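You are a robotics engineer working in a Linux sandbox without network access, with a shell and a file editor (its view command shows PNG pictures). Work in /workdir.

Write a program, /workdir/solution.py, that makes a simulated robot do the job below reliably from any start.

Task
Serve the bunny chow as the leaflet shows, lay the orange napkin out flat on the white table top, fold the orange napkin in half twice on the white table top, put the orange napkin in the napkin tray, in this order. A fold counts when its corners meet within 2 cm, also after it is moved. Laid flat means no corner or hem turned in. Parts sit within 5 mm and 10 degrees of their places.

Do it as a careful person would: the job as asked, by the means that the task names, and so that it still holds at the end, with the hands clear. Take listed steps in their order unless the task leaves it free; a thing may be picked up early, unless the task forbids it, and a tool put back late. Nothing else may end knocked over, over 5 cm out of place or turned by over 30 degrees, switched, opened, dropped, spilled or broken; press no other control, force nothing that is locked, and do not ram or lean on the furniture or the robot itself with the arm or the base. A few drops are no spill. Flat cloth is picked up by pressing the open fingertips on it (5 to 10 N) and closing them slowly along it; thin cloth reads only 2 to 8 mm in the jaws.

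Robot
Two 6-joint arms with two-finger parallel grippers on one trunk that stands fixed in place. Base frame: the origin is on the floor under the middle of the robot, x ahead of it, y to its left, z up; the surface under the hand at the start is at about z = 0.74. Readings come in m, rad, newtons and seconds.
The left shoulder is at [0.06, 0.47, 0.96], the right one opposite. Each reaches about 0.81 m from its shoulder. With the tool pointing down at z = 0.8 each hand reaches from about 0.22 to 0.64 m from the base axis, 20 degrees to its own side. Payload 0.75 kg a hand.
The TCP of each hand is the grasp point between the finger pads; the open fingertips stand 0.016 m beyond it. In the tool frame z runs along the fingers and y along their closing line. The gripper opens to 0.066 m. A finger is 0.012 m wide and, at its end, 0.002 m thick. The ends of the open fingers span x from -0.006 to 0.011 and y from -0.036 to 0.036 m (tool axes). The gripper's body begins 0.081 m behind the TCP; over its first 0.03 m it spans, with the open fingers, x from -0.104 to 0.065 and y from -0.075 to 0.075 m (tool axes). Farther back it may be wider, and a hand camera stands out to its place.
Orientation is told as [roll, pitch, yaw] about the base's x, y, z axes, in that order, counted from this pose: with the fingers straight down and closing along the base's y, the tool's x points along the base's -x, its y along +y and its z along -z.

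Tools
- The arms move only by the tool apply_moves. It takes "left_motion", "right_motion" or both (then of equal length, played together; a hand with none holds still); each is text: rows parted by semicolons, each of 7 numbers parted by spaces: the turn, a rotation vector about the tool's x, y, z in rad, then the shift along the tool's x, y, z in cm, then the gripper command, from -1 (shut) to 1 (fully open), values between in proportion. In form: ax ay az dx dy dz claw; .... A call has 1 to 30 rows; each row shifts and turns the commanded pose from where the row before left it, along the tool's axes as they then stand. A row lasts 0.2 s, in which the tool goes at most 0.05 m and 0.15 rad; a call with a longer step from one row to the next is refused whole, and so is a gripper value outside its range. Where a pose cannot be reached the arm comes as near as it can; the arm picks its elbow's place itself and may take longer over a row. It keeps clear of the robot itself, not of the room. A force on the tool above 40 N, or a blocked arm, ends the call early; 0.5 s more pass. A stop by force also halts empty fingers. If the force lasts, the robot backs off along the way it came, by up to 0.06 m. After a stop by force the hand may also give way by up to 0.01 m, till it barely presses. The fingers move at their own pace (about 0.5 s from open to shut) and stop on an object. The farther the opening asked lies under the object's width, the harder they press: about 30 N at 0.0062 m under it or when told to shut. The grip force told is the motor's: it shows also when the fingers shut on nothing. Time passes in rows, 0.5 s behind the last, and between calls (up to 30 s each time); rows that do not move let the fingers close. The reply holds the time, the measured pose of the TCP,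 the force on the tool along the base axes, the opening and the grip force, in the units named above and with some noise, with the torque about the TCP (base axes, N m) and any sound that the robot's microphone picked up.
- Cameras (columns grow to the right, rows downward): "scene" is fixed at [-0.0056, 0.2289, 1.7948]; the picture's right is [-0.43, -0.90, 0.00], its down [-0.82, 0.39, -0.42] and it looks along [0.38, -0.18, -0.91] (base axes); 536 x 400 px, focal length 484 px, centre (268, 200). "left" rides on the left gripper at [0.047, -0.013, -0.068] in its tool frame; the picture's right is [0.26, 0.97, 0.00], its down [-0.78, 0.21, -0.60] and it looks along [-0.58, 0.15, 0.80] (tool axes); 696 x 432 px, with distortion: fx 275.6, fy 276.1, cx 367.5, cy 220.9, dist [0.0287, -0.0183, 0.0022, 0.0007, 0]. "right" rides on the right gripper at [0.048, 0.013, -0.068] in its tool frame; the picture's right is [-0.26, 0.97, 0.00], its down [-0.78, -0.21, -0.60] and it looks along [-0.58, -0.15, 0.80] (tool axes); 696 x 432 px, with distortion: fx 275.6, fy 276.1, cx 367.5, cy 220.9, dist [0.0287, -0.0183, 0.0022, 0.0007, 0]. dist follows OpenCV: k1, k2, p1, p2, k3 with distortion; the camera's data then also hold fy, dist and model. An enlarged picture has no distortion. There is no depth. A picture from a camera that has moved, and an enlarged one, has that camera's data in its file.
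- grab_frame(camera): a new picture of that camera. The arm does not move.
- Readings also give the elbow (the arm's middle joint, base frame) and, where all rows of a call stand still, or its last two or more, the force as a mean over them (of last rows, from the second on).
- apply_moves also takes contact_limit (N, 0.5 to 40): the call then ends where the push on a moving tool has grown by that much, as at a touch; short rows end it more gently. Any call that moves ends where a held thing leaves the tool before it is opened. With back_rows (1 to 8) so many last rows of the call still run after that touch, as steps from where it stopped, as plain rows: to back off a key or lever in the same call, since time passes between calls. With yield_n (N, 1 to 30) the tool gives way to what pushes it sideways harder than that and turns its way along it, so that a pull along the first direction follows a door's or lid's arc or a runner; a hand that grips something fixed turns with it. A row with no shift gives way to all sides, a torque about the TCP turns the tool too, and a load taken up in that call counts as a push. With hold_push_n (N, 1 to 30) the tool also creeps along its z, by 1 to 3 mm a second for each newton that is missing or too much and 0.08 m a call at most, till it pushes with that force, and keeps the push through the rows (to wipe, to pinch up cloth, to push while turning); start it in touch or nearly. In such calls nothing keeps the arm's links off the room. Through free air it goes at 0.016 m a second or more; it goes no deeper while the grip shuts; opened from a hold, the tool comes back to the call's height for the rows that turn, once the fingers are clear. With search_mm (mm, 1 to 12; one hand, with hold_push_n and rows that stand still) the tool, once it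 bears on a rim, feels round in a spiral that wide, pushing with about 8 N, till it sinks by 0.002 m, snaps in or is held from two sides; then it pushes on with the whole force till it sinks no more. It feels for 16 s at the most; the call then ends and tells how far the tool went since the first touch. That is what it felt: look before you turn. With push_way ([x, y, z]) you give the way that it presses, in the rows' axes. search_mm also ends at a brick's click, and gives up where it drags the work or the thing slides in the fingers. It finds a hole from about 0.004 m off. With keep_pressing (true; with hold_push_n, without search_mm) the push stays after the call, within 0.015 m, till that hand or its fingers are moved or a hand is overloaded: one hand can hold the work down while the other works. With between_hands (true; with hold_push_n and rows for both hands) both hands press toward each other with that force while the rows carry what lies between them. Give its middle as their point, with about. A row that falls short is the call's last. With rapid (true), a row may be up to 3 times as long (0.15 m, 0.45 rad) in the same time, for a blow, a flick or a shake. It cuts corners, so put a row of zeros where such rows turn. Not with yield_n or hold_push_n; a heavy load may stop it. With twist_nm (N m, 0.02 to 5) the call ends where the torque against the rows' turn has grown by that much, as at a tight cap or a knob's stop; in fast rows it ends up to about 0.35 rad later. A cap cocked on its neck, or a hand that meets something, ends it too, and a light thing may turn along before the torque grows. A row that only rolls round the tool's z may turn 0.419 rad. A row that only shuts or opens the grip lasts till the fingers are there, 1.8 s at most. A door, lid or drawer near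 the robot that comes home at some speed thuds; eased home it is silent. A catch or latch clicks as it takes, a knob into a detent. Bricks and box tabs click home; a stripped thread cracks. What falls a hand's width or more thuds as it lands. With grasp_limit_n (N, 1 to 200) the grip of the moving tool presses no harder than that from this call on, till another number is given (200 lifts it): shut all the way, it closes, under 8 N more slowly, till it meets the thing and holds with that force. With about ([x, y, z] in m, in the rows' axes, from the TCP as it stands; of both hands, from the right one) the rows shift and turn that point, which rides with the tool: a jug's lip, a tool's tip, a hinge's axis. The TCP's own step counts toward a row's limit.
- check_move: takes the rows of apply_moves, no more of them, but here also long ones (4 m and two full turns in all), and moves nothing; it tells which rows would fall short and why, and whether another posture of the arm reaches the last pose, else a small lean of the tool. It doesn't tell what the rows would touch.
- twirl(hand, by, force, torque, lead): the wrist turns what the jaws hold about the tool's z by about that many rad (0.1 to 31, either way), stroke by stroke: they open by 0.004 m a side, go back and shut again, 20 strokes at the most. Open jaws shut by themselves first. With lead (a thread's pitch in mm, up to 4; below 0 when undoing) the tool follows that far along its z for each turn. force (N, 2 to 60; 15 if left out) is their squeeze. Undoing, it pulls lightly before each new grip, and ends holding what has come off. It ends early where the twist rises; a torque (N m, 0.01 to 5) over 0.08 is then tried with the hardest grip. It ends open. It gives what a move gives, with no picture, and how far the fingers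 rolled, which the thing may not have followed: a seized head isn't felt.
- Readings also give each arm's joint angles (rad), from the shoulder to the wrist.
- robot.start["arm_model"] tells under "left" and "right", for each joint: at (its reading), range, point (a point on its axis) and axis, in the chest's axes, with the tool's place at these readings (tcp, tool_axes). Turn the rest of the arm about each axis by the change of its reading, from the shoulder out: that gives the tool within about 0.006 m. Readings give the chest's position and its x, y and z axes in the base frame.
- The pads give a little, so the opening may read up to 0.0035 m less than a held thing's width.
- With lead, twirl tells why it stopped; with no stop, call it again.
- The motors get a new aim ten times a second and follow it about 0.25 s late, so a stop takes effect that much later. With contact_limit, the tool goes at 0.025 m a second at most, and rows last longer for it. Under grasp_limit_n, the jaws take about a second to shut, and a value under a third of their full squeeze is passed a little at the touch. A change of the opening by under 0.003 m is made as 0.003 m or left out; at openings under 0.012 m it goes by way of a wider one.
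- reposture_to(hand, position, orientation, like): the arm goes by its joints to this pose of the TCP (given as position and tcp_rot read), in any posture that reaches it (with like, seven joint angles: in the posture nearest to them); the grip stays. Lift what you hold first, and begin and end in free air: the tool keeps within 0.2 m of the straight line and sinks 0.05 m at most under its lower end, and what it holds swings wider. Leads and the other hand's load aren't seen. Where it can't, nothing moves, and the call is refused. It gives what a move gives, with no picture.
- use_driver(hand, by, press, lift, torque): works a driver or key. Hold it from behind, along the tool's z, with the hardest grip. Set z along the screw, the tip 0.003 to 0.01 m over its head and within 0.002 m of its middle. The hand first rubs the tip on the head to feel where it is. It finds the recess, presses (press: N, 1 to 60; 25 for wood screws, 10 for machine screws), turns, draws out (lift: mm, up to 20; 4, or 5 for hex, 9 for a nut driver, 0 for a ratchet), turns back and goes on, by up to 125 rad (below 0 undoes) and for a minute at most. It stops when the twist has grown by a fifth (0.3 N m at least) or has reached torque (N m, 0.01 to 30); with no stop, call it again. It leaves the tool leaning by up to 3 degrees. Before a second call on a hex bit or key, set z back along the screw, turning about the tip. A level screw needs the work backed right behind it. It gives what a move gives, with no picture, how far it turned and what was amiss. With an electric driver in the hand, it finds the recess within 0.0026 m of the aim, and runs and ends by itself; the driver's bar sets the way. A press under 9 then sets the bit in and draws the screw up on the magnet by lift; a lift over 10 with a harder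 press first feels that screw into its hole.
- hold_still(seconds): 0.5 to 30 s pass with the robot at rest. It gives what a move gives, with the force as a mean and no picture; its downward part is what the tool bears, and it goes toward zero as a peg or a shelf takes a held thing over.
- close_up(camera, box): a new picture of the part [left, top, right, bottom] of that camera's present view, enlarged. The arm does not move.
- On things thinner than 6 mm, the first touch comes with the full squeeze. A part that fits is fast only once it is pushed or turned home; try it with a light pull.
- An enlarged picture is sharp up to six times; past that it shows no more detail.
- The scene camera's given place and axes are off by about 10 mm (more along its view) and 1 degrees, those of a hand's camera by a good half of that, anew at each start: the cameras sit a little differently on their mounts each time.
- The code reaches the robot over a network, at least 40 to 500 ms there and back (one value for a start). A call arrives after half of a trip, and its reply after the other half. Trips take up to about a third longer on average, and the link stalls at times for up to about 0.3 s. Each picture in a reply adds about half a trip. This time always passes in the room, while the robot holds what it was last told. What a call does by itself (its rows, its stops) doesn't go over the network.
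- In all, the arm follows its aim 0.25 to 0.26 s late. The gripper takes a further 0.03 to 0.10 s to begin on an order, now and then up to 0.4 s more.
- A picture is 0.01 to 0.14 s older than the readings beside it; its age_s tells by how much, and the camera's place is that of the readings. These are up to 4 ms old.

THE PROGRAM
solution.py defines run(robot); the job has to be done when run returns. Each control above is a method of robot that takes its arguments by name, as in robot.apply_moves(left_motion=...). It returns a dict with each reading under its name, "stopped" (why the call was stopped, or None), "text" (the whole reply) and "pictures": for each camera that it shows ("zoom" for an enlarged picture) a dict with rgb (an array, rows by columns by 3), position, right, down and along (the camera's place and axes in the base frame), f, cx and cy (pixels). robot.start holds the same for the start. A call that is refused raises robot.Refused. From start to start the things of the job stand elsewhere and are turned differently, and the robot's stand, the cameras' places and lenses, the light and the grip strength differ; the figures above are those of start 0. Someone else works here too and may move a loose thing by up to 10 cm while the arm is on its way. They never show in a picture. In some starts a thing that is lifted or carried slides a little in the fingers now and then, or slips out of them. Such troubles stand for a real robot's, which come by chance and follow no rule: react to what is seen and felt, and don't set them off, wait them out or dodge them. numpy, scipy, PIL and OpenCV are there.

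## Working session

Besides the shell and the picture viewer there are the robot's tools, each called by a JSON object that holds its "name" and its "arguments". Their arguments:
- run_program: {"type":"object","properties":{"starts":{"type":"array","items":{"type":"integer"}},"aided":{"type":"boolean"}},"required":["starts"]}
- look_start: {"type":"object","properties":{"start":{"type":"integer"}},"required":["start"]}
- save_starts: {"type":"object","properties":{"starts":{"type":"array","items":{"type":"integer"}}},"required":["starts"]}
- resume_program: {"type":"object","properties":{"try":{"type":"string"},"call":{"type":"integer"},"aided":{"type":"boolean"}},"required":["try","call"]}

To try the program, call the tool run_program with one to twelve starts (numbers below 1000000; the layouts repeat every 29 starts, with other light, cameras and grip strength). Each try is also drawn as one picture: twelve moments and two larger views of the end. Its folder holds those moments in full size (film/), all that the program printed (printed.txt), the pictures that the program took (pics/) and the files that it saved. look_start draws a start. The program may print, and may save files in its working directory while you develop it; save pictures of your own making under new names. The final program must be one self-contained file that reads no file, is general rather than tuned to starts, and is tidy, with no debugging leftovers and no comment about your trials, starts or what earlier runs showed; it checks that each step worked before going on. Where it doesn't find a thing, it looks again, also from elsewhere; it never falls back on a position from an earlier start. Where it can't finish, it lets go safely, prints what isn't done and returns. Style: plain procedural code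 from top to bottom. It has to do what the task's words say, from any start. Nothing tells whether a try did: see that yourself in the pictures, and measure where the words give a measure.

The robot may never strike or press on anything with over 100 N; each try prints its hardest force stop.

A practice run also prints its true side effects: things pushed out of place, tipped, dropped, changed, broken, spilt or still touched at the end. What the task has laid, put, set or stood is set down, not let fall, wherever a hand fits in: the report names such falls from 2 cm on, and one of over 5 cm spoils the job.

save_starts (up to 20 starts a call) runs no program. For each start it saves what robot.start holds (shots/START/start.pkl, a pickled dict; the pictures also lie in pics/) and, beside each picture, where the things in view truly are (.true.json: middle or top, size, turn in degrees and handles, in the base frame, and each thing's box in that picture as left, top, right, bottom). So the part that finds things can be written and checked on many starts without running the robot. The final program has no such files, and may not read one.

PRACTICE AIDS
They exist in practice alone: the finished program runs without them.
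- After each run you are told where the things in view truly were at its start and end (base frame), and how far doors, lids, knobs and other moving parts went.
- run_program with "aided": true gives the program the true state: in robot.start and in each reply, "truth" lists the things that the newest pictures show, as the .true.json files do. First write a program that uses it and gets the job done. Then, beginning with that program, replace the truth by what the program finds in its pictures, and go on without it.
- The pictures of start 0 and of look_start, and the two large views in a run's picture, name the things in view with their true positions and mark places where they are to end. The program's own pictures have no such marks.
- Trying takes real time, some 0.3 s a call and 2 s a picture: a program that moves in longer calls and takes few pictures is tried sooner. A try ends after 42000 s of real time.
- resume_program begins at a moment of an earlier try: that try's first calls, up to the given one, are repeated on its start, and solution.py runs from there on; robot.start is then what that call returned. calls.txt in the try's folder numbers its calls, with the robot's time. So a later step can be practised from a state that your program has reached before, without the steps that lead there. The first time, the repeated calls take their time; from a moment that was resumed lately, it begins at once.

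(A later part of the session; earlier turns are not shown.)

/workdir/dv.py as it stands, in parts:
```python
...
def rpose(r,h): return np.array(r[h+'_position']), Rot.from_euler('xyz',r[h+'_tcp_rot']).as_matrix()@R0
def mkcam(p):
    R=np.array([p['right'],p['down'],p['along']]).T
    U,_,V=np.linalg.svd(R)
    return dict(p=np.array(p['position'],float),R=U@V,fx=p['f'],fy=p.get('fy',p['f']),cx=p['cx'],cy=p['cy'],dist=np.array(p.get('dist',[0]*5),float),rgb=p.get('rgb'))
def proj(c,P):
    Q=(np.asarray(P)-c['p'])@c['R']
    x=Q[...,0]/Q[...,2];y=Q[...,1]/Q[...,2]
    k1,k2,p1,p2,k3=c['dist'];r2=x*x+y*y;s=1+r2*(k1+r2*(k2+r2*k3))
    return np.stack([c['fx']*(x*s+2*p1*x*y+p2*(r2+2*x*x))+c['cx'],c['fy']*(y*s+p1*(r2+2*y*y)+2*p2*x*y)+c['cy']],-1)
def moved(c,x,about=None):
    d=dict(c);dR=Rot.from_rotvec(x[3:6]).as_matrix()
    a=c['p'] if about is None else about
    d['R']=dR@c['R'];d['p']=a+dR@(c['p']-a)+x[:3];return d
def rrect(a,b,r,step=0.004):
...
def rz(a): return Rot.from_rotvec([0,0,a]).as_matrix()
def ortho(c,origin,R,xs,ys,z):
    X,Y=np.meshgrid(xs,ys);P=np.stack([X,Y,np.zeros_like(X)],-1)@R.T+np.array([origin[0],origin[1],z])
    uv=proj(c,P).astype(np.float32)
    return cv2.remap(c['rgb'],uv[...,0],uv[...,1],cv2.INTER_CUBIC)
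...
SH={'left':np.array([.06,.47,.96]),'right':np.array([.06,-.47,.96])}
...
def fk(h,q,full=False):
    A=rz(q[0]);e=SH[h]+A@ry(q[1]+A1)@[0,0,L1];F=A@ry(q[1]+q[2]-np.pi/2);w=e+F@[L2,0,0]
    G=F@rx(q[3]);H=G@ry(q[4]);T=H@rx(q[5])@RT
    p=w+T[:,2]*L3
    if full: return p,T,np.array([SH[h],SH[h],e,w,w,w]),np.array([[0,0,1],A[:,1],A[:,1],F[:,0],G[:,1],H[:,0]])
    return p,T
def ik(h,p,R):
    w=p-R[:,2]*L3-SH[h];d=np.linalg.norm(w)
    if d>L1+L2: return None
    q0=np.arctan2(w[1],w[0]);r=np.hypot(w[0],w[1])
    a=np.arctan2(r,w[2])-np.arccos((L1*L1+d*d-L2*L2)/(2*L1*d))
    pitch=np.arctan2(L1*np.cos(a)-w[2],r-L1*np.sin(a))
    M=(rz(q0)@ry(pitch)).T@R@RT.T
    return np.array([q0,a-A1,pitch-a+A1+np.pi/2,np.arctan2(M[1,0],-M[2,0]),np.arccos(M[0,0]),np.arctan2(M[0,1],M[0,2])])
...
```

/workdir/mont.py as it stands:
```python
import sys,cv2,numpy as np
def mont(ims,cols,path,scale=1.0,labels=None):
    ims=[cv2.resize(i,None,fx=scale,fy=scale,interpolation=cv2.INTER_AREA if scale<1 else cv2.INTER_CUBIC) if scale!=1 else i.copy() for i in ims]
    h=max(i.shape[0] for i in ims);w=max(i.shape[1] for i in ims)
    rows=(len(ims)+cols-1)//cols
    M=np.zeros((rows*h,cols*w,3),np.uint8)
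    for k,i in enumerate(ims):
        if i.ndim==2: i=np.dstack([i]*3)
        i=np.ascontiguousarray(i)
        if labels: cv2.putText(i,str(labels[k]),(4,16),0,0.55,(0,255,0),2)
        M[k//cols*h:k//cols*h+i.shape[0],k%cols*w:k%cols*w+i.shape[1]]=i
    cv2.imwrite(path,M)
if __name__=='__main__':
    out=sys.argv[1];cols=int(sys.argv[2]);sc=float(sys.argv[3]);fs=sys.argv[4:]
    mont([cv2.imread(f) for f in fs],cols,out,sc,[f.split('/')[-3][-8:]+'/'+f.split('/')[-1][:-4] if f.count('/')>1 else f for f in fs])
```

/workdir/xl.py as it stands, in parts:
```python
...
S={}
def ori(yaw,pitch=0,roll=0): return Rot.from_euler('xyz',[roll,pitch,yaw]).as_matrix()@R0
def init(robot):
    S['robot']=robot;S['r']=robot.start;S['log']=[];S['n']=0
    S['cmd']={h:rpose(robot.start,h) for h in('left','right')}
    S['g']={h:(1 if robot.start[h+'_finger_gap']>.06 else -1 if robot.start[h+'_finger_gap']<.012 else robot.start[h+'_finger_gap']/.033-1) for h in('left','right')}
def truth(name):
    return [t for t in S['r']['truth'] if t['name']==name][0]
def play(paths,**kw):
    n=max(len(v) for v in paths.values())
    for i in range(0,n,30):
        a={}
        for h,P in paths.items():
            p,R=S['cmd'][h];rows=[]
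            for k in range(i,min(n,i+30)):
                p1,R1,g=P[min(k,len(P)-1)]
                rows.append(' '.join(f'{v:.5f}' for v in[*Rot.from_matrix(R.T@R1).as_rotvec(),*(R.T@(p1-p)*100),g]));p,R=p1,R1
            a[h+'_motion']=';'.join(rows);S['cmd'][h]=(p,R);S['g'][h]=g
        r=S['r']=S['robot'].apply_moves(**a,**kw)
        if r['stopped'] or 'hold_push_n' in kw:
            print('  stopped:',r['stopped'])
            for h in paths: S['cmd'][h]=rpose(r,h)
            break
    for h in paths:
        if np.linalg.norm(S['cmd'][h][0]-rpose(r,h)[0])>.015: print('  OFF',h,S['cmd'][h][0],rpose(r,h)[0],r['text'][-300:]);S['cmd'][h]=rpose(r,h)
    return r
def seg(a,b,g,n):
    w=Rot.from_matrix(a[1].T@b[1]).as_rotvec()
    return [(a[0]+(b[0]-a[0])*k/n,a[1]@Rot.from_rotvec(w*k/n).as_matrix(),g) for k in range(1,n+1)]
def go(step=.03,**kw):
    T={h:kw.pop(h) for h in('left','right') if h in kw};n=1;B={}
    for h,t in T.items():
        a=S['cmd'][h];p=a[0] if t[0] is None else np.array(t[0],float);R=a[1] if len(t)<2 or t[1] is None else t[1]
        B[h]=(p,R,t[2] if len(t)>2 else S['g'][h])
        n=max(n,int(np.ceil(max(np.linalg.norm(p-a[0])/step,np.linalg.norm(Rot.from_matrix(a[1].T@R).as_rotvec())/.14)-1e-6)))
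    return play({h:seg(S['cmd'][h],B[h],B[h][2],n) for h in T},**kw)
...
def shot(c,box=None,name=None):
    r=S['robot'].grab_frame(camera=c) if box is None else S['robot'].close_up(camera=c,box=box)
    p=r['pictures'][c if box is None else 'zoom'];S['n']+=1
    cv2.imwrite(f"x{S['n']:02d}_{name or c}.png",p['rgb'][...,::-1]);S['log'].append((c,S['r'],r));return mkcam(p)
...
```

View /workdir/v/a.png

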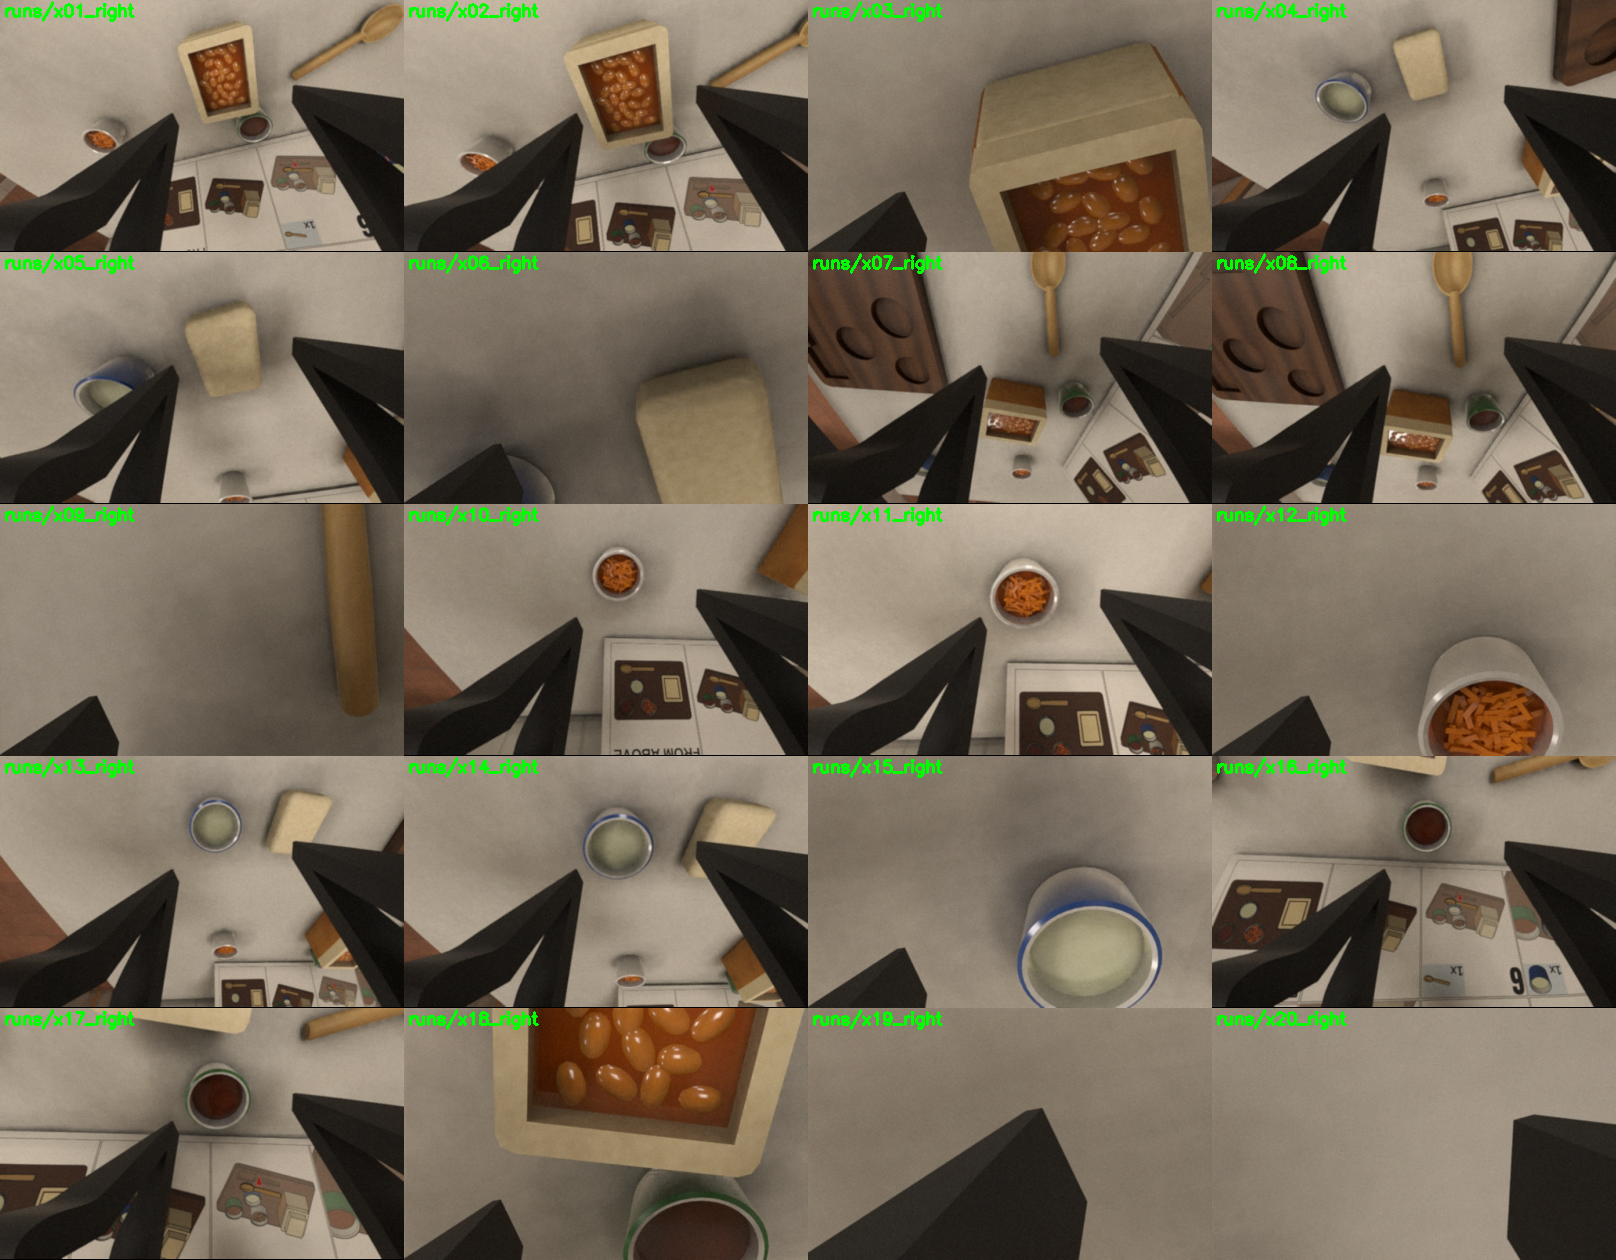

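```bash
cd /workdir; python3 - <<'E'
import re
s=open('xl.py').read()
s=s.replace("""        if np.linalg.norm(S['cmd'][h][0]-rpose(r,h)[0])>.015: print('  OFF',h,S['cmd'][h][0],rpose(r,h)[0],r['text'][-300:]);S['cmd'][h]=rpose(r,h)""",
"""        ex=[k for k in r if k.startswith(h+' hand')]
        if ex: print('  OFF',h,S['cmd'][h][0],rpose(r,h)[0],[(k,r[k]) for k in ex]);S['cmd'][h]=rpose(r,h)""")
s=s.replace("        if r['stopped'] or 'hold_push_n' in kw:","        S.setdefault('moves',[]).append((dict(S['cmd']),{k:v for k,v in r.items() if k not in('truth','pictures')},list(paths)))\n        if r['stopped'] or 'hold_push_n' in kw:")
open('xl.py','w').write(s)
E
cat > solution.py <<'E'
import sys; sys.path.insert(0,'/workdir')
from xl import *
LO=np.array([-3,-1.7,.25,-2.5,.3,-2.9]);HI=np.array([3,1.1,2.9,2.5,2.0,2.9])
def run(robot):
    init(robot)
    rng=np.random.default_rng(1)
    B=np.array(truth('serving board')['centre']);TR=np.array(truth('napkin tray')['centre'])
    go(left=([.3,.4,1.0],ori(0)),right=([.3,-.4,1.0],ori(0)))
    for h,tg,n in [('right',B,16),('left',B,7),('left',TR,10)]:
        c0=mkcam(robot.start['pictures'][h]);p0,Q0=rpose(robot.start,h)
        cp=Q0.T@(c0['p']-p0);cR=Q0.T@c0['R']
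        k=0
        while k<n:
            p=np.array([rng.uniform(.24,.53),tg[1]+rng.uniform(-.25,.25),rng.uniform(.86,1.02)])
            if h=='right' and p[1]>.1: continue
            az=np.arctan2(p[1]-SH[h][1],p[0]-SH[h][0])
            R=ori(az+rng.uniform(-2,2),rng.uniform(-.5,.5),rng.uniform(-.3,.3))
            ok=True
            for a,b,_ in seg(S['cmd'][h],(p,R),0,8):
                q=ik(h,a,b)
                if q is None or (q<LO).any() or (q>HI).any(): ok=False;break
            if not ok: continue
            c=dict(c0,p=p+R@cp,R=R@cR)
            u,v=proj(c,tg);d=np.linalg.norm(c['p']-tg)
            if not(250<u<470 and 70<v<150 and d<.36 and (tg-c['p'])@c['R'][:,2]>0): continue
            go(**{h:(p,R)});shot(h);k+=1
        go(**{h:([.3,np.sign(SH[h][1])*.4,1.0],ori(0))})
    pickle.dump((robot.start,S['log'],S['moves']),open('log.pkl','wb'))
E
```

```text
(no output)
```

{"name": "run_program", "arguments": {"starts": [0,8,15,17], "aided": true}}

```text
start 0: the program ran to its end; ended at 115 s after 70 calls; force stops 0; side effects: none; picture: runs/007_start0/film.png
truly, at the start (base frame, m): serving board middle [0.292, -0.208, 0.748], turned -93.0 degrees; curry-filled loaf middle [0.448, -0.098, 0.77], turned 59.0 degrees; bread plug middle [0.383, 0.008, 0.752], turned -14.0 degrees; sambal spoon middle [0.485, -0.198, 0.746], turned -155.0 degrees; carrot sambal dish middle [0.55, -0.083, 0.756], turned 143.0 degrees; chutney dish middle [0.382, -0.402, 0.756], turned -6.0 degrees; raita dish middle [0.277, -0.375, 0.756], turned -136.0 degrees; orange napkin middle [0.471, 0.186, 0.759], its own corners [[0.447, 0.205, 0.741], [0.422, 0.133, 0.749], [0.506, 0.051, 0.741], [0.531, 0.258, 0.743]], 28% lying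 open; tray top [0.389, 0.428, 0.745], turned -78.0 degrees; napkin tray middle [0.389, 0.428, 0.754], turned -78.0 degrees; leaflet middle [0.715, -0.168, 0.873], turned -92.0 degrees
truly, at the end (base frame, m): serving board middle [0.292, -0.208, 0.748], turned -93.0 degrees; curry-filled loaf middle [0.448, -0.098, 0.77], turned 59.0 degrees; bread plug middle [0.383, 0.008, 0.752], turned -14.0 degrees; sambal spoon middle [0.485, -0.198, 0.746], turned -155.0 degrees; carrot sambal dish middle [0.55, -0.083, 0.756], turned 143.0 degrees; chutney dish middle [0.382, -0.402, 0.756], turned -6.0 degrees; raita dish middle [0.277, -0.375, 0.756], turned -136.0 degrees; orange napkin middle [0.471, 0.186, 0.759], its own corners [[0.447, 0.205, 0.741], [0.422, 0.133, 0.749], [0.506, 0.051, 0.741], [0.531, 0.258, 0.743]], 28% lying open; white table top top [0.506, 0.04, 0.74], turned -90.0 degrees; tray top [0.389, 0.428, 0.745], turned -78.0 degrees; napkin tray middle [0.389, 0.428, 0.754], turned -78.0 degrees

start 8: the program ran to its end; ended at 106 s after 70 calls; force stops 0; side effects: none; picture: runs/007_start8/film.png
truly, at the start (base frame, m): serving board middle [0.293, -0.067, 0.748], turned -87.0 degrees; curry-filled loaf middle [0.48, -0.174, 0.77], turned 85.0 degrees; bread plug middle [0.311, -0.301, 0.752], turned -95.0 degrees; sambal spoon middle [0.503, -0.043, 0.746], turned 108.0 degrees; carrot sambal dish middle [0.516, -0.353, 0.756], turned -104.0 degrees; chutney dish middle [0.562, -0.154, 0.756], turned 70.0 degrees; raita dish middle [0.31, -0.38, 0.756], turned 47.0 degrees; orange napkin middle [0.455, 0.181, 0.76], its own corners [[0.439, 0.205, 0.74], [0.402, 0.144, 0.758], [0.46, 0.046, 0.741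], [0.534, 0.232, 0.742]], 27% lying open; white table top top [0.506, 0.04, 0.74], turned -90.0 degrees; tray top [0.357, 0.433, 0.745], turned -79.0 degrees; leaflet middle [0.707, -0.158, 0.873], turned -91.0 degrees; napkin tray middle [0.357, 0.433, 0.754], turned -79.0 degrees
truly, at the end (base frame, m): serving board middle [0.293, -0.067, 0.748], turned -87.0 degrees; curry-filled loaf middle [0.48, -0.174, 0.77], turned 85.0 degrees; bread plug middle [0.311, -0.301, 0.752], turned -95.0 degrees; sambal spoon middle [0.503, -0.043, 0.746], turned 108.0 degrees; carrot sambal dish middle [0.516, -0.353, 0.756], turned -104.0 degrees; chutney dish middle [0.562, -0.154, 0.756], turned 70.0 degrees; raita dish middle [0.31, -0.38, 0.756], turned 47.0 degrees; orange napkin middle [0.455, 0.181, 0.76], its own corners [[0.439, 0.205, 0.74], [0.402, 0.144, 0.758], [0.46, 0.046, 0.741], [0.534, 0.232, 0.742]], 27% lying open; white table top top [0.506, 0.04, 0.74], turned -90.0 degrees; tray top [0.357, 0.433, 0.745], turned -79.0 degrees; napkin tray middle [0.357, 0.433, 0.754], turned -79.0 degrees

start 15: the program ran to its end; ended at 113 s after 70 calls; force stops 0; side effects: none; picture: runs/007_start15/film.png
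truly, at the start (base frame, m): serving board middle [0.242, -0.133, 0.748], turned -95.0 degrees; curry-filled loaf middle [0.384, -0.33, 0.77], turned 20.0 degrees; bread plug middle [0.472, -0.054, 0.752], turned 124.0 degrees; sambal spoon middle [0.485, -0.126, 0.746], turned -9.0 degrees; carrot sambal dish middle [0.313, 0.066, 0.756], turned -69.0 degrees; chutney dish middle [0.495, -0.273, 0.756], turned -47.0 degrees; raita dish middle [0.248, -0.334, 0.756], turned -85.0 degrees; orange napkin middle [0.367, 0.181, 0.759], its own corners [[0.347, 0.209, 0.74], [0.293, 0.14, 0.757], [0.372, 0.046, 0.741], [0.456, 0.261, 0.741]], 32% lying open; white table top top [0.456, 0.09, 0.74], turned -90.0 degrees; tray top [0.355, 0.514, 0.745], turned -108.0 degrees; napkin tray middle [0.355, 0.514, 0.754], turned -108.0 degrees; leaflet middle [0.669, -0.075, 0.873], turned -89.0 degrees
truly, at the end (base frame, m): serving board middle [0.242, -0.133, 0.748], turned -95.0 degrees; curry-filled loaf middle [0.384, -0.33, 0.77], turned 20.0 degrees; bread plug middle [0.472, -0.054, 0.752], turned 124.0 degrees; sambal spoon middle [0.485, -0.126, 0.746], turned -9.0 degrees; carrot sambal dish middle [0.313, 0.066, 0.756], turned -69.0 degrees; chutney dish middle [0.495, -0.273, 0.756], turned -47.0 degrees; raita dish middle [0.248, -0.334, 0.756], turned -85.0 degrees; orange napkin middle [0.367, 0.181, 0.759], its own corners [[0.347, 0.209, 0.74], [0.293, 0.14, 0.757], [0.372, 0.046, 0.741], [0.456, 0.261, 0.741]], 32% lying open; white table top top [0.456, 0.09, 0.74], turned -90.0 degrees; tray top [0.355, 0.514, 0.745], turned -108.0 degrees; napkin tray middle [0.355, 0.514, 0.754], turned -108.0 degrees

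start 17: the program ran to its end; ended at 113 s after 70 calls; force stops 0; side effects: none; picture: runs/007_start17/film.png
truly, at the start (base frame, m): serving board middle [0.361, -0.017, 0.748], turned 90.0 degrees; curry-filled loaf middle [0.445, -0.208, 0.77], turned 52.0 degrees; bread plug middle [0.318, -0.29, 0.752], turned -1.0 degrees; sambal spoon middle [0.532, -0.007, 0.746], turned 149.0 degrees; carrot sambal dish middle [0.295, -0.205, 0.756], turned 80.0 degrees; chutney dish middle [0.512, -0.327, 0.756], turned -153.0 degrees; raita dish middle [0.363, -0.391, 0.756], turned -60.0 degrees; orange napkin middle [0.511, 0.235, 0.759], its own corners [[0.482, 0.253, 0.741], [0.525, 0.139, 0.752], [0.536, 0.112, 0.741], [0.575, 0.315, 0.741]], 28% lying open; white table top top [0.556, 0.09, 0.74], turned -90.0 degrees; tray top [0.432, 0.474, 0.745], turned -102.0 degrees; napkin tray middle [0.432, 0.474, 0.754], turned -102.0 degrees; leaflet middle [0.734, -0.087, 0.873], turned -95.0 degrees
truly, at the end (base frame, m): serving board middle [0.361, -0.017, 0.748], turned 90.0 degrees; curry-filled loaf middle [0.445, -0.208, 0.77], turned 52.0 degrees; bread plug middle [0.318, -0.29, 0.752], turned -1.0 degrees; sambal spoon middle [0.532, -0.007, 0.746], turned 149.0 degrees; carrot sambal dish middle [0.295, -0.205, 0.756], turned 80.0 degrees; chutney dish middle [0.512, -0.327, 0.756], turned -153.0 degrees; raita dish middle [0.363, -0.391, 0.756], turned -60.0 degrees; orange napkin middle [0.511, 0.235, 0.759], its own corners [[0.482, 0.253, 0.741], [0.525, 0.139, 0.752], [0.536, 0.112, 0.741], [0.575, 0.315, 0.741]], 28% lying open; white table top top [0.556, 0.09, 0.74], turned -90.0 degrees; tray top [0.432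, 0.474, 0.745], turned -102.0 degrees; napkin tray middle [0.432, 0.474, 0.754], turned -102.0 degrees
```

```bash
cd /workdir; cat > cal.py <<'E'
from dv import *
def seg2(a,b,n,step=.004):
    a=np.array(a,float);b=np.array(b,float);k=max(1,int(np.linalg.norm(b-a)/step))
    t=(np.arange(k)+.5)/k
    return a+t[:,None]*(b-a),np.tile(np.array(n,float),(k,1))
def circ(c,r,k=28):
    t=np.arange(k)*2*np.pi/k;n=np.c_[np.cos(t),np.sin(t)];return np.array(c)+r*n,n
def cat(L): return np.concatenate([l[0] for l in L]),np.concatenate([l[1] for l in L])
def poly(V,step=.004):
    V=np.array(V,float);L=[]
    for a,b in zip(V,np.roll(V,-1,0)):
        d=(b-a)/np.linalg.norm(b-a);L.append(seg2(a+d*.001,b-d*.001,[d[1],-d[0]],step))
    return cat(L)
OUT=rrect(.112,.083,.010)
REC=[poly([(-.0942,-.0392),(-.0338,-.0392),(-.0338,.0392),(-.0942,.0392)]),circ((.012,.05),.0202),circ((.076,.05),.0202),circ((.044,-.004),.0202),
     poly([(-.0177,-.063),(.0515,-.063),(.0515,-.0726),(.097,-.0726),(.097,-.0394),(.0515,-.0394),(.0515,-.049),(-.0177,-.049)])]
def z3(P,z=0): return np.c_[P,np.full(len(P),z)]
def board_pts(cp):
    P,N=z3(OUT[0]),z3(OUT[1]);P[:,2]=np.where(((cp-P)*N).sum(1)>0,0,.016)
    Q,M=cat(REC)
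    return np.r_[P,z3(Q,.016)],np.r_[N,z3(M)]
TR=rrect(.1025,.1025,.015)
def tray_pts(cp):
    return z3(TR[0],.028),z3(TR[1])
def fingermask(c):
    g=cv2.GaussianBlur(c['rgb'].astype(np.float32),(0,0),1.5)
    m=np.zeros(g.shape[:2],np.uint8)
    return m
def search(c,g,P,N,w,feat):
    uv=proj(c,P);t=proj(c,P+np.cross([0,0,1],N)*1e-3)-uv;t/=np.linalg.norm(t,axis=1)[:,None]
    n=np.c_[t[:,1],-t[:,0]];n*=np.sign(((proj(c,P+N*1e-3)-uv)*n).sum(1))[:,None]
    s=np.arange(-w-1.5,w+1.6,.5)
    pr=0
    for o in(-1.2,0,1.2):
        S=uv[:,None]+n[:,None]*s[None,:,None]+o*t[:,None]
        pr=pr+ndi.map_coordinates(g,[S[...,1],S[...,0]],order=1,cval=np.nan)/3
    gr=np.nan_to_num(pr[:,4:]-pr[:,:-4]);s=s[2:-2]
    j=gr[:,1:-1].argmax(1)+1;i=np.arange(len(j));a,b,d=gr[i,j-1],gr[i,j],gr[i,j+1]
    ok=(b>feat)&(b>=a)&(b>=d)&((P-c['p'])@c['R'][:,2]>.03)
    off=s[j]+.25*(a-d)/np.minimum(a-2*b+d,-1e-6)
    return uv+n*off[:,None],n,ok,b
def fit(c0,tcp,O,R,kind,x0=None,ws=(24,24,12,6,3,2,2)):
    f=c0['rgb'].astype(np.float32)
    g=cv2.GaussianBlur(f[...,1] if kind=='b' else f[...,2],(0,0),0.7)
    dark=ndi.binary_dilation(cv2.GaussianBlur((f[...,0]-f[...,2]<9)*(f[...,1]<60)*1.,(0,0),2)>.6,iterations=5)
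    g[dark]=np.nan
    x=np.zeros(6) if x0 is None else x0
    for w in ws:
        c=moved(c0,x,tcp)
        P,N=(board_pts if kind=='b' else tray_pts)(R.T@(c['p']-O));P=P@R.T+O;N=N@R.T
        if w>6 and kind=='b': P=P[:len(OUT[0])];N=N[:len(P)]
        tg,n,ok,b=search(c,g,P,N,w,15 if w>6 else 4)
        wt=np.minimum(1,b[ok]/15)
        fn=lambda x:np.r_[((proj(moved(c0,x,tcp),P[ok])-tg[ok])*n[ok]).sum(1)*wt,x[:3]/.02*w/6,x[3:]/.1*w/6]
        s=least_squares(fn,x,loss='cauchy',f_scale=w/6,x_scale=[1]*3+[5]*3);x=s.x
    return x,moved(c0,x,tcp),P[ok],tg[ok],n[ok],wt,s.fun[:-6],ok
if __name__=='__main__':
  for sd in (0,8,15,17):
    st,log,mv=pickle.load(open(f'runs/007_start{sd}/log.pkl','rb'));D=[];ims=[]
    T={t['name']:t for t in log[-1][1]['truth']+st['truth']}
    for k,(h,m,r) in enumerate(log):
        kind='b' if k<23 else 't';B=T['serving board' if kind=='b' else 'napkin tray']
        O=np.array(B['centre'][:2]+[.74]);R=rz(np.radians(B['yaw']));c0=mkcam(r['pictures'][h])
        x,c,P,tg,n,wt,res,ok=fit(c0,rpose(r,h)[0] if h+'_position' in r else rpose(m,h)[0],O,R,kind)
        D.append(dict(h=h,kind=kind,m=m,c0=dict(c0,rgb=None),c=dict(c,rgb=None),P=(P-O)@R,tg=tg,n=n,wt=wt,res=res,O=O,R=R,x=x,ok=ok))
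        if sd==0: print(k,h,kind,np.round(x[:3]*1e3,1),np.round(np.degrees(x[3:]),2),len(P),round(np.median(abs(res)),2),r['pictures'][h]['age_s'])
        if k in(0,1,2,23,24,25): ims.append(ortho(c,O,R,np.arange(-.125,.125,.0005),np.arange(.125,-.125,-.0005),.756 if kind=='b' else .768)[...,::-1])
    if sd==0: mont(ims,3,'v/a.png')
    pickle.dump(D,open(f'D{sd}.pkl','wb'))
E
python3 cal.py
```

```text
0 right b [-0.6  1.9 -3.9] [ 0.87 -1.85 -6.3 ] 216 0.18 0.043
1 right b [ 2.  -1.1  1.1] [ 2.07  1.26 -6.37] 365 0.1 0.034
2 right b [0.1 2.3 1.7] [ 3.51  0.88 -6.38] 281 0.13 0.048
3 right b [1.3 2.6 2.6] [ 2.01  1.76 -6.49] 258 0.11 0.019
4 right b [0.1 3.7 1.9] [ 2.28  1.31 -6.54] 305 0.15 0.032
5 right b [-3.1  3.2 -0.2] [ 3.88  0.36 -6.01] 227 0.15 0.036
6 right b [0.8 2.6 0.3] [ 1.83  0.88 -6.66] 307 0.15 0.032
7 right b [-4.2  4.4 -0.7] [ 3.84  0.9  -5.67] 301 0.19 0.028
8 right b [-1.1  1.9 -0.9] [ 2.24 -0.38 -6.61] 348 0.17 0.032
9 right b [-0.2  2.8 -0.1] [ 1.38  0.49 -6.78] 286 0.21 0.032
10 right b [-0.4  3.2 -0.8] [ 1.63 -0.06 -6.79] 328 0.16 0.044
11 right b [ 1.7 -2.3  0.2] [ 1.35  1.11 -7.25] 277 0.19 0.028
12 right b [-0.1  3.8 -0.6] [ 0.57  0.45 -6.33] 340 0.18 0.044
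13 right b [-3.6  5.  -2.7] [ 1.22 -0.87 -6.28] 311 0.18 0.047
14 right b [-3.5  2.1 -1.5] [ 2.69 -1.74 -5.92] 331 0.11 0.032
15 right b [-0.1  1.3 -2.1] [-0.51 -0.04 -6.75] 307 0.17 0.019
16 left b [ 13.2  -1.2 -12.1] [ 4.06 -2.04 -0.54] 356 0.11 0.025
17 left b [ -3.4 -17.7   4. ] [ 0.4   1.86 -0.21] 6 0.07 0.031
18 left b [  4.4  -2.4 -17.2] [ 4.06 -1.74 -1.54] 322 0.1 0.021
19 left b [ 16.4  -0.7 -10.2] [ 4.02 -2.02 -1.48] 248 0.06 0.029
20 left b [  8.8  -3.2 -14.6] [ 4.17 -1.48 -1.48] 360 0.07 0.02
21 left b [ 12.6   9.5 -14.7] [ 3.89 -1.04 -1.01] 273 0.14 0.033
22 left b [  3.1  10.1 -20.2] [ 3.02 -1.02 -2.84] 195 0.09 0.048
23 left t [17.8  7.4 -0.9] [ 5.02  0.47 -0.56] 131 0.15 0.048
24 left t [-2.5 -1.1 -1.3] [ 5.16 -1.91 -0.88] 170 0.19 0.051
25 left t [-1.6  6.5  4.1] [ 1.36  2.14 -2.43] 168 0.09 0.035
26 left t [ 11.7 -40.1  20.8] [ 8.64  4.8  -2.69] 116 0.3 0.028
27 left t [12.8 10.6 -4.6] [ 3.34  1.91 -2.26] 88 0.12 0.043
28 left t [10.3  4.6 -2.8] [ 3.12  2.35 -2.36] 111 0.11 0.032
29 left t [-6.9  9.  -4.2] [ 0.35  2.64 -2.97] 112 0.13 0.037
30 left t [ 5.4  4.8 -2.5] [ 3.38  1.78 -2.44] 140 0.14 0.04
31 left t [ 2.6 -4.2  1.9] [ 0.84  2.49 -3.49] 158 0.09 0.027
32 left t [ 5.3  8.8 13.3] [ 2.77  0.23 -1.15] 129 0.28 0.035
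```

View /workdir/v/a.png

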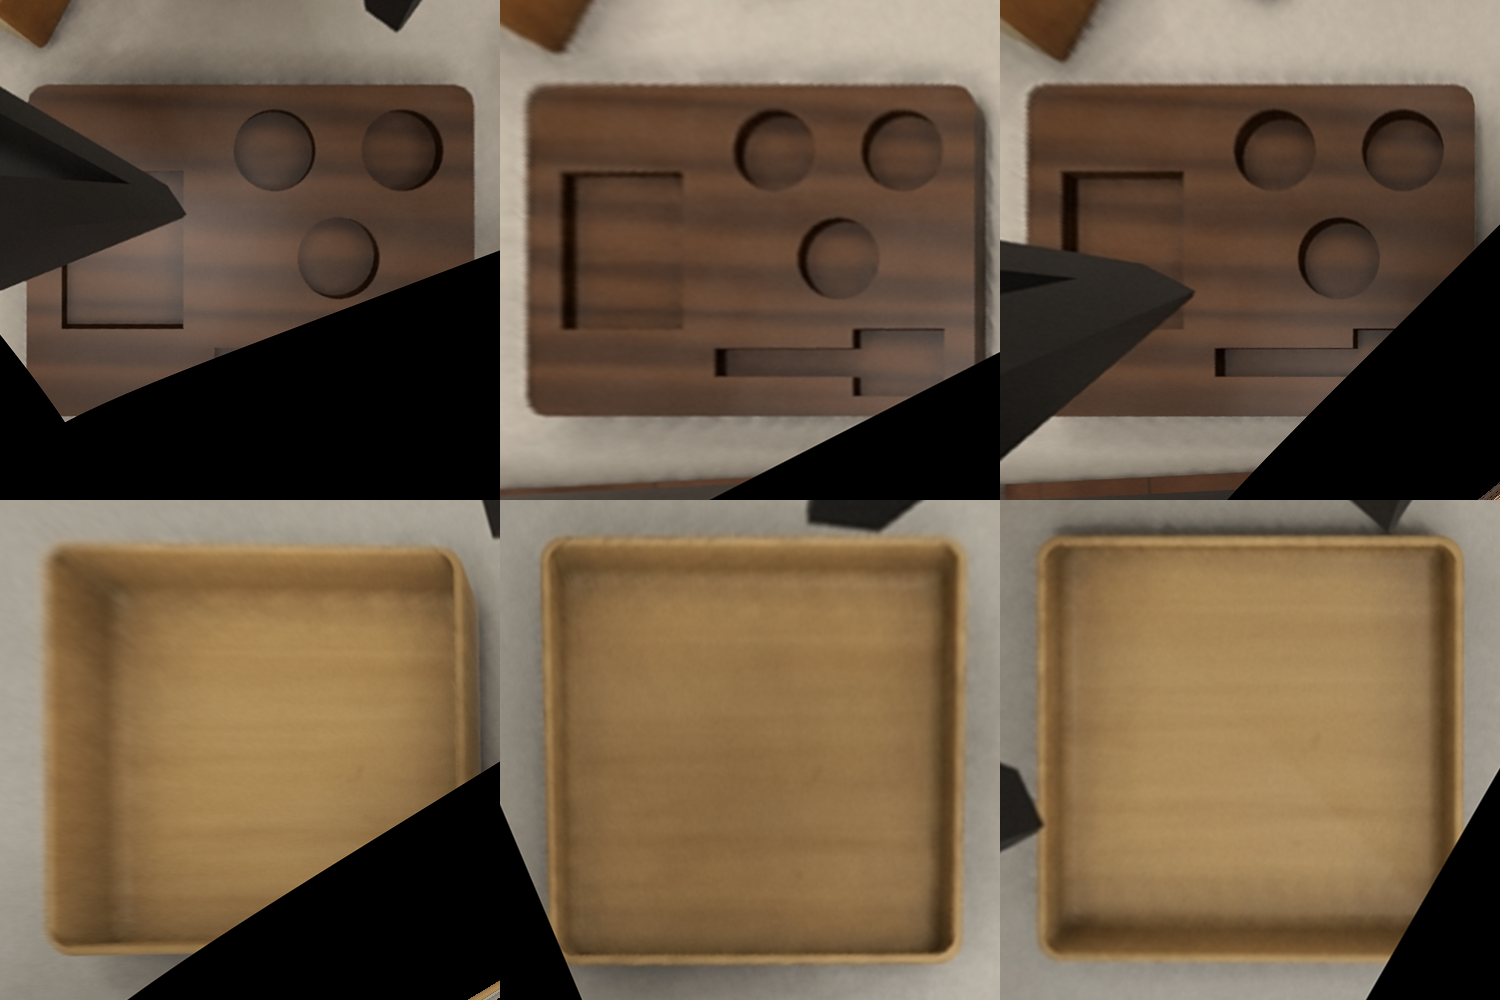

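```bash
cd /workdir; python3 - <<'E'
s=open('cal.py').read()
s=s.replace("    return z3(TR[0],.028),z3(TR[1])","    P,N=z3(TR[0]),z3(TR[1]);P[:,2]=np.where(((cp-P)*N).sum(1)>0,0.002,.027)\n    return P,N")
s=s.replace("if sd==0: print","if 0: print")
open('cal.py','w').write(s)
E
python3 cal.py; cat > t4.py <<'E'
from dv import *
import sys
def tq(h,q):
    p,_,pt,ax=fk(h,q,True)
    return np.array([np.cross((pt[2]+pt[1])/2-pt[j],[0,0,-1])@ax[j]*(j<2)*0.8+np.cross((pt[3]+pt[2])/2-pt[j],[0,0,-1])@ax[j]*(j<3)*.8+np.cross(pt[3]*.6+p*.4-pt[j],[0,0,-1])@ax[j]*1.0 for j in range(6)])*9.81
def run(sd,h,use,show=False):
    D=[d for d in pickle.load(open(f'D{sd}.pkl','rb')) if d['h']==h and len(d['P'])>100 and np.median(abs(d['res']))<.25 and np.linalg.norm(d['x'][:3])<.035]
    for d in D:
        d['pR']=rpose(d['m'],h);d['q']=ik(h,*d['pR']);d['t']=tq(h,d['q'])
    def cam(x,d):
        p,R=d['pR'];c0=d['c0']
        p1,R1=fk(h,d['q']+x[:6]+x[18:24]*d['t']*('s' in use)+x[31:37]*np.tanh(d['t']/.1)*('k' in use))
        if 'p' in use: p1=p+(p1-p)*(1+x[37])
        dR=Rot.from_rotvec(x[9:12]*('r' in use)).as_matrix()
        p1=SH[h]+dR@(p1-SH[h])+x[6:9]*('b' in use);R1=dR@R1
        cp=R.T@(c0['p']-p)+x[12:15];cR=Rot.from_rotvec(x[15:18]).as_matrix()@R.T@c0['R']
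        k=1+x[30]*('f' in use)
        return dict(c0,p=p1+R1@cp,R=R1@cR,fx=c0['fx']*k,fy=c0['fy']*k),p1-p,Rot.from_matrix(R1@R.T).as_rotvec()
    sig=np.r_[[.05]*6,[.01]*3,[.02]*3,[.005]*3,[.01]*3,[.01]*6,.0003,.0003,.005,.0003,.0003,.005,.01,[.01]*6,1]
    def one(x,d):
        o=x[24:27] if d['kind']=='b' else x[27:30]
        P=d['P']@(rz(o[2])@d['R']).T+d['O']+[o[0],o[1],0]
        return ((proj(cam(x,d)[0],P)-d['tg'])*d['n']).sum(1)*d['wt']
    f=lambda x:np.r_[np.concatenate([one(x,d) for d in D]),x/sig*.5]
    s=least_squares(f,np.zeros(38),x_scale=sig,loss='soft_l1',f_scale=.5,max_nfev=25);x=s.x
    print(sd,h,use,len(D),'med',round(np.median(abs(s.fun[:-38])),3),'own',round(np.median(abs(np.concatenate([d['res'] for d in D]))),3),'q',np.round(np.degrees(x[:6]),1),'base',np.round(x[6:9]*1e3,1),np.round(np.degrees(x[9:12]),1),'cam',np.round(x[12:15]*1e3,1),np.round(np.degrees(x[15:18]),1),'sag',np.round(x[19:23]*1e3,1) if 's' in use else '','k',np.round(x[32:36]*1e3,1) if 'k' in use else '','f',round(x[30],4),'p',round(x[37],2))
    if show:
        for d in D: print('   ',d['kind'],np.round(np.median(abs(one(x,d))),2),np.round(cam(x,d)[1]*1e3,1),np.round(np.degrees(cam(x,d)[2]),1))
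for sd in (0,8,15,17):
  for h in('right','left'):
    for use in ('b','bs','bsp','bsrfk'): run(sd,h,use)
E
python3 t4.py
```

```text
0 right b 16 med 0.207 own 0.153 q [-0.6  0.2 -0.3  1.1 -1.4 -2.4] base [-6.3 -1.2 -0.2] [ 0. -0.  0.] cam [-2.4  4.1  0.4] [-0.6 -0.2  7.9] sag  k  f 0.0 p 0.0
0 right bs 16 med 0.201 own 0.153 q [-0.6 -0.1 -0.3  1.1 -1.4 -2.9] base [-6.2 -0.8 -2.4] [ 0.  0. -0.] cam [-2.5  4.6 -1.1] [-0.6 -0.2  8.4] sag [ 0.4  0.3 -4.4 -4.2] k  f 0.0 p 0.0
0 right bsp 16 med 0.202 own 0.153 q [-2.2 -0.2 -0.2  1.1 -1.4 -0.8] base [-14.2   6.6  -2.3] [ 0. -0.  0.] cam [-1.9  3.  -0.7] [-0.6 -0.2  6.4] sag [ 0.4  0.3 -3.9 -2.9] k  f 0.0 p 0.05
0 right bsrfk 16 med 0.199 own 0.153 q [-0.5  0.1 -0.2  1.1 -1.4 -5.6] base [-6.2 -1.1 -1.2] [ 0.1 -0.1 -0.1] cam [-3.5  6.7 -0.1] [-0.6 -0.2 11.1] sag [ 0.3  0.3 -0.3  1.3] k [ 0.1 -0.2 -0.1 -0.8] f -0.0007 p 0.0
0 left b 13 med 0.356 own 0.106 q [-0.5  1.8 -0.9  2.5  2.4 -7.3] base [ 6.7 -2.6  5.8] [-0.  0. -0.] cam [-4.4  9.9  4.2] [-0.2  0.5  7.8] sag  k  f 0.0 p 0.0
0 left bs 13 med 0.365 own 0.106 q [ -0.3   3.5  -2.7   2.6   1.8 -10.5] base [ 3.2 -1.6 20.5] [0. 0. 0.] cam [-2.6 12.5 13.9] [-0.1  0.1 11. ] sag [-1.8  6.8 17.6 16.3] k  f 0.0 p 0.0
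0 left bsp 13 med 0.346 own 0.106 q [ -0.3   3.3  -2.6   2.5   1.8 -10.4] base [ 3.2 -1.8 18.9] [0. 0. 0.] cam [-3.  12.3 12.6] [-0.1  0.1 11. ] sag [-1.7  6.6 14.5 13.2] k  f 0.0 p 0.07
0 left bsrfk 13 med 0.347 own 0.106 q [-0.2  1.4 -1.6  2.5  2.7 -7.9] base [-1.  -3.8 -0.1] [ 1.3 -0.3 -0. ] cam [-3.7 12.2  6.1] [0.3 0.2 7.9] sag [-1.7  1.2  0.1 32.2] k [ 0.9 -1.  -1.8 -9.2] f -0.0014 p 0.0
8 right b 16 med 0.231 own 0.164 q [-0.5 -0.2 -0.5  1.6 -0.1 -1.6] base [-6.  -1.5 -1.8] [-0.  0.  0.] cam [  3.4 -10.2   5.6] [ 0.4 -1.  -0.1] sag  k  f 0.0 p 0.0
8 right bs 16 med 0.217 own 0.164 q [-0.5 -0.7 -0.3  1.6  0.1 -1.8] base [-5.2  0.2 -7. ] [-0. -0. -0.] cam [  3.4 -10.2   1.7] [ 0.4 -1.   0. ] sag [  0.5  -0.1  -7.7 -12.7] k  f 0.0 p 0.0
8 right bsp 16 med 0.207 own 0.164 q [-0.2 -0.1 -0.8  1.8  0.1 -1.8] base [-2.8 -1.7 -4. ] [-0. -0. -0.] cam [ 3.4 -9.9  2.4] [ 0.5 -1.  -0. ] sag [ -0.    0.7  -5.9 -13.1] k  f 0.0 p -0.23
8 right bsrfk 16 med 0.19 own 0.164 q [-0.5 -1.2 -0.2  1.5  0.  -1.9] base [-3.9  0.2 -5.2] [-0.1  0.6 -0.1] cam [  2.7 -10.    3. ] [ 0.4 -0.8  0.1] sag [  0.7  -0.1  -4.2 -13.9] k [-0.8 -0.1 -0.6  0.9] f -0.0013 p 0.0
8 left b 15 med 0.68 own 0.137 q [ 1.6  1.8 -0.8 -3.3 -0.5 -0. ] base [-6.1  0.4 17.3] [-0. -0. -0.] cam [-0.5 -6.3  0.3] [-0.3 -0.7 -1.3] sag  k  f 0.0 p 0.0
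8 left bs 15 med 0.557 own 0.137 q [ 1.9  7.3 -5.9 -3.4 -0.5  1.6] base [-10.9   2.   56. ] [-0. -0. -0.] cam [ 6.7 -9.8 30.7] [-0.7 -1.9 -3. ] sag [-6.3 11.4 70.  68. ] k  f 0.0 p 0.0
8 left bsp 15 med 0.563 own 0.137 q [ 2.   7.3 -5.8 -3.4 -0.5 -0. ] base [-11.4   3.2  56.4] [ 0. -0. -0.] cam [ 7.3 -8.3 30.8] [-0.7 -1.9 -1.4] sag [-6.2 11.6 69.9 67.5] k  f 0.0 p 0.02
8 left bsrfk 15 med 0.375 own 0.137 q [ 1.9 -0.4 -1.4 -3.9  0.1  8. ] base [-9.3 -3.4 21.1] [2.4 0.5 0.3] cam [  0.5 -13.6  10.4] [-0.5 -1.1 -9.1] sag [-2.   4.  14.1 90.2] k [-0.3 -0.9  2.3 -6.9] f 0.0105 p 0.0
15 right b 6 med 0.211 own 0.153 q [-1.4 -0.2 -0.3  2.9 -2.1  2.4] base [-11.8  -0.8  -0.8] [ 0. -0.  0.] cam [ 16.2   9.1 -20.3] [-0.3 -0.5  0. ] sag  k  f 0.0 p 0.0
15 right bs 6 med 0.199 own 0.153 q [-1.4  0.  -0.2  2.8 -2.2  2.2] base [-12.3  -0.8  -1.2] [ 0.  0. -0.] cam [ 16.2   9.2 -21.5] [-0.3 -0.5  0.1] sag [-0.3  0.2 -9.9 -7.1] k  f 0.0 p 0.0
15 right bsp 6 med 0.187 own 0.153 q [-2.   0.3 -1.   3.  -1.9  2. ] base [-13.9   1.2  -0.9] [ 0. -0.  0.] cam [ 16.5   9.  -21.4] [-0.3 -0.6  0.1] sag [-0.3  1.6  0.6 -4.7] k  f 0.0 p -0.16
15 right bsrfk 6 med 0.183 own 0.153 q [-1.6 -0.3 -0.4  2.8 -2.1  1.9] base [-13.    0.5   0.3] [-0.1  0.4 -0.2] cam [ 15.2   9.  -19. ] [-0.2 -0.6  0. ] sag [ 0.1  1.3  0.5 -7.8] k [-0.2 -0.3 -1.5  1.3] f -0.008 p 0.0
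15 left b 13 med 0.829 own 0.118 q [ 0.1  1.9  0.2 -0.2 -3.1 -0.6] base [-3.   0.6 12.9] [ 0. -0. -0.] cam [  0.6  -1.3 -14.7] [0.  0.  0.2] sag  k  f 0.0 p 0.0
15 left bs 13 med 0.632 own 0.118 q [ 0.1  8.7 -9.2  0.8 -3.8 -5.3] base [-11.6  -0.6  37.3] [-0. -0.  0.] cam [ 2.9  4.1 -6.3] [ 0.3 -0.1  5.1] sag [-7.5 30.6  1.7 -6.8] k  f 0.0 p 0.0
15 left bsp 13 med 0.688 own 0.118 q [-0.1  4.8 -4.6  0.1 -3.3 -0.3] base [-2.5  0.4 22.1] [-0.  0.  0.] cam [ 3.1 -1.1 -9.9] [ 0.2 -0.5  0. ] sag [-3.1 16.8 12.9 -3. ] k  f 0.0 p -0.15
15 left bsrfk 13 med 0.573 own 0.118 q [ 0.1  7.3 -8.6  0.5 -3.4 -1.9] base [-15.2  -0.1  23.8] [ 0.3 -1.   0. ] cam [ 0.2  1.8 -8. ] [ 0.4 -0.   1.5] sag [-7.  29.6 -6.5  0.3] k [ 2.9 -3.2 -0.1 -4.2] f -0.0123 p 0.0
17 right b 13 med 0.335 own 0.144 q [ 1.1  0.5 -0.2 -3.8  2.8 16.1] base [ 9.2  2.5 -2.7] [ 0. -0. -0.] cam [ 10.1 -12.6 -11.2] [  0.   -1.1 -15.3] sag  k  f 0.0 p 0.0
17 right bs 13 med 0.309 own 0.144 q [ 1.1  0.1 -0.7 -3.8  2.6 14.8] base [ 9.3  4.5 -1.1] [ 0.  0. -0.] cam [ 10.3 -11.5  -9.9] [ -0.   -1.2 -14. ] sag [ 0.1  4.1  7.5 -2.5] k  f 0.0 p 0.0
17 right bsp 13 med 0.329 own 0.144 q [ 2.   0.3 -0.8 -3.8  2.6  9.2] base [18.  -0.4 -0.5] [-0.  0. -0.] cam [ 10.   -5.9 -10.1] [ 0.  -1.2 -8.6] sag [-0.1  4.8  6.6 -4.1] k  f 0.0 p 0.06
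17 right bsrfk 13 med 0.307 own 0.144 q [ 0.9  0.1 -0.5 -3.8  2.6 15.2] base [ 9.4  4.8 -1.3] [ 0.1 -0.2  0.1] cam [ 11.3 -12.2 -10.6] [ -0.1  -1.2 -14.4] sag [ 0.2  4.  19.3  6.8] k [ 0.1 -0.3 -2.5 -1.8] f 0.0064 p 0.0
17 left b 16 med 0.418 own 0.131 q [ 0.7 -0.1  0.2 -1.2 -0.5 -2.4] base [-5.4 -2.5  1.7] [0. 0. 0.] cam [1.2 4.6 0.3] [ 0.4 -0.5  6.3] sag  k  f 0.0 p 0.0
17 left bs 16 med 0.508 own 0.131 q [ 0.9  1.8 -1.4 -1.  -0.4 -5.1] base [-10.4  -3.5  -2.4] [0. 0. 0.] cam [ 2.4  7.4 -7.1] [ 0.6 -0.5  8.3] sag [ -1.6   1.5 -50.6 -10.7] k  f 0.0 p 0.0
17 left bsp 16 med 0.477 own 0.131 q [ 0.1  3.5 -1.9 -1.2 -0.6  1.2] base [-7.3 -0.2  0.4] [0. 0. 0.] cam [ 0.8  2.  -5.3] [ 0.6 -0.4  2. ] sag [ -2.5  -0.7 -62.3  -6.6] k  f 0.0 p -0.48
17 left bsrfk 16 med 0.471 own 0.131 q [  0.8 101.9  -0.1  -0.8  -0.1  -5.5] base [-10.   -7.2  -4.9] [1.  1.3 0.1] cam [ 0.6  6.8 -5.7] [ 0.4 -0.5  8.6] sag [ -0.5  -3.8 -13.3  -4.4] k [-1787.7    -0.1   -10.     -0.3] f -0.0128 p 0.0
```

```bash
cd /workdir; cat > t5.py <<'E'
from dv import *
ims=[]
for sd in (0,15,17):
    st,log,mv=pickle.load(open(f'runs/007_start{sd}/log.pkl','rb'))
    for h in('left','right'):
        I=np.array([r['pictures'][h]['rgb'] for hh,m,r in log if hh==h]).astype(np.float32)
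        M=np.percentile(I,80,axis=0);M=(255*(M/255)**.5).astype(np.uint8)
        c=mkcam(st['pictures'][h]);p,R=rpose(st,h)
        print(sd,h,R.T@(c['p']-p),(R.T@c['R']).T.ravel())
        M=M[...,::-1].copy()
        for x in(-.006,.006):
            for y in(-.033,.033):
                cv2.circle(M,tuple(np.round(proj(c,p+R@[x,y,.016])).astype(int)),2,(0,0,255),-1)
        ims.append(M)
mont(ims,2,'v/a.png')
E
python3 t5.py
```

```text
0 left [ 0.0483 -0.0128 -0.068 ] [ 0.2562  0.9666 -0.0008 -0.7751  0.2049 -0.5977 -0.5776  0.1537  0.8017]
0 right [ 0.0474  0.013  -0.0683] [-0.2569  0.9664 -0.0023 -0.7743 -0.2072 -0.598  -0.5784 -0.1518  0.8015]
15 left [ 0.0483 -0.0132 -0.0682] [ 0.2557  0.9667 -0.0011 -0.775   0.2043 -0.598  -0.5779  0.1538  0.8015]
15 right [ 0.04    0.0112 -0.0582] [-0.2552  0.9669 -0.0001 -0.7768 -0.2051 -0.5954 -0.5757 -0.1519  0.8034]
17 left [ 0.0466 -0.0131 -0.0685] [ 0.2562  0.9666 -0.001  -0.7756  0.2049 -0.597  -0.5769  0.1538  0.8022]
17 right [ 0.0483  0.012  -0.0685] [-0.2566  0.9665 -0.0007 -0.7754 -0.2063 -0.5968 -0.577  -0.1526  0.8024]
```

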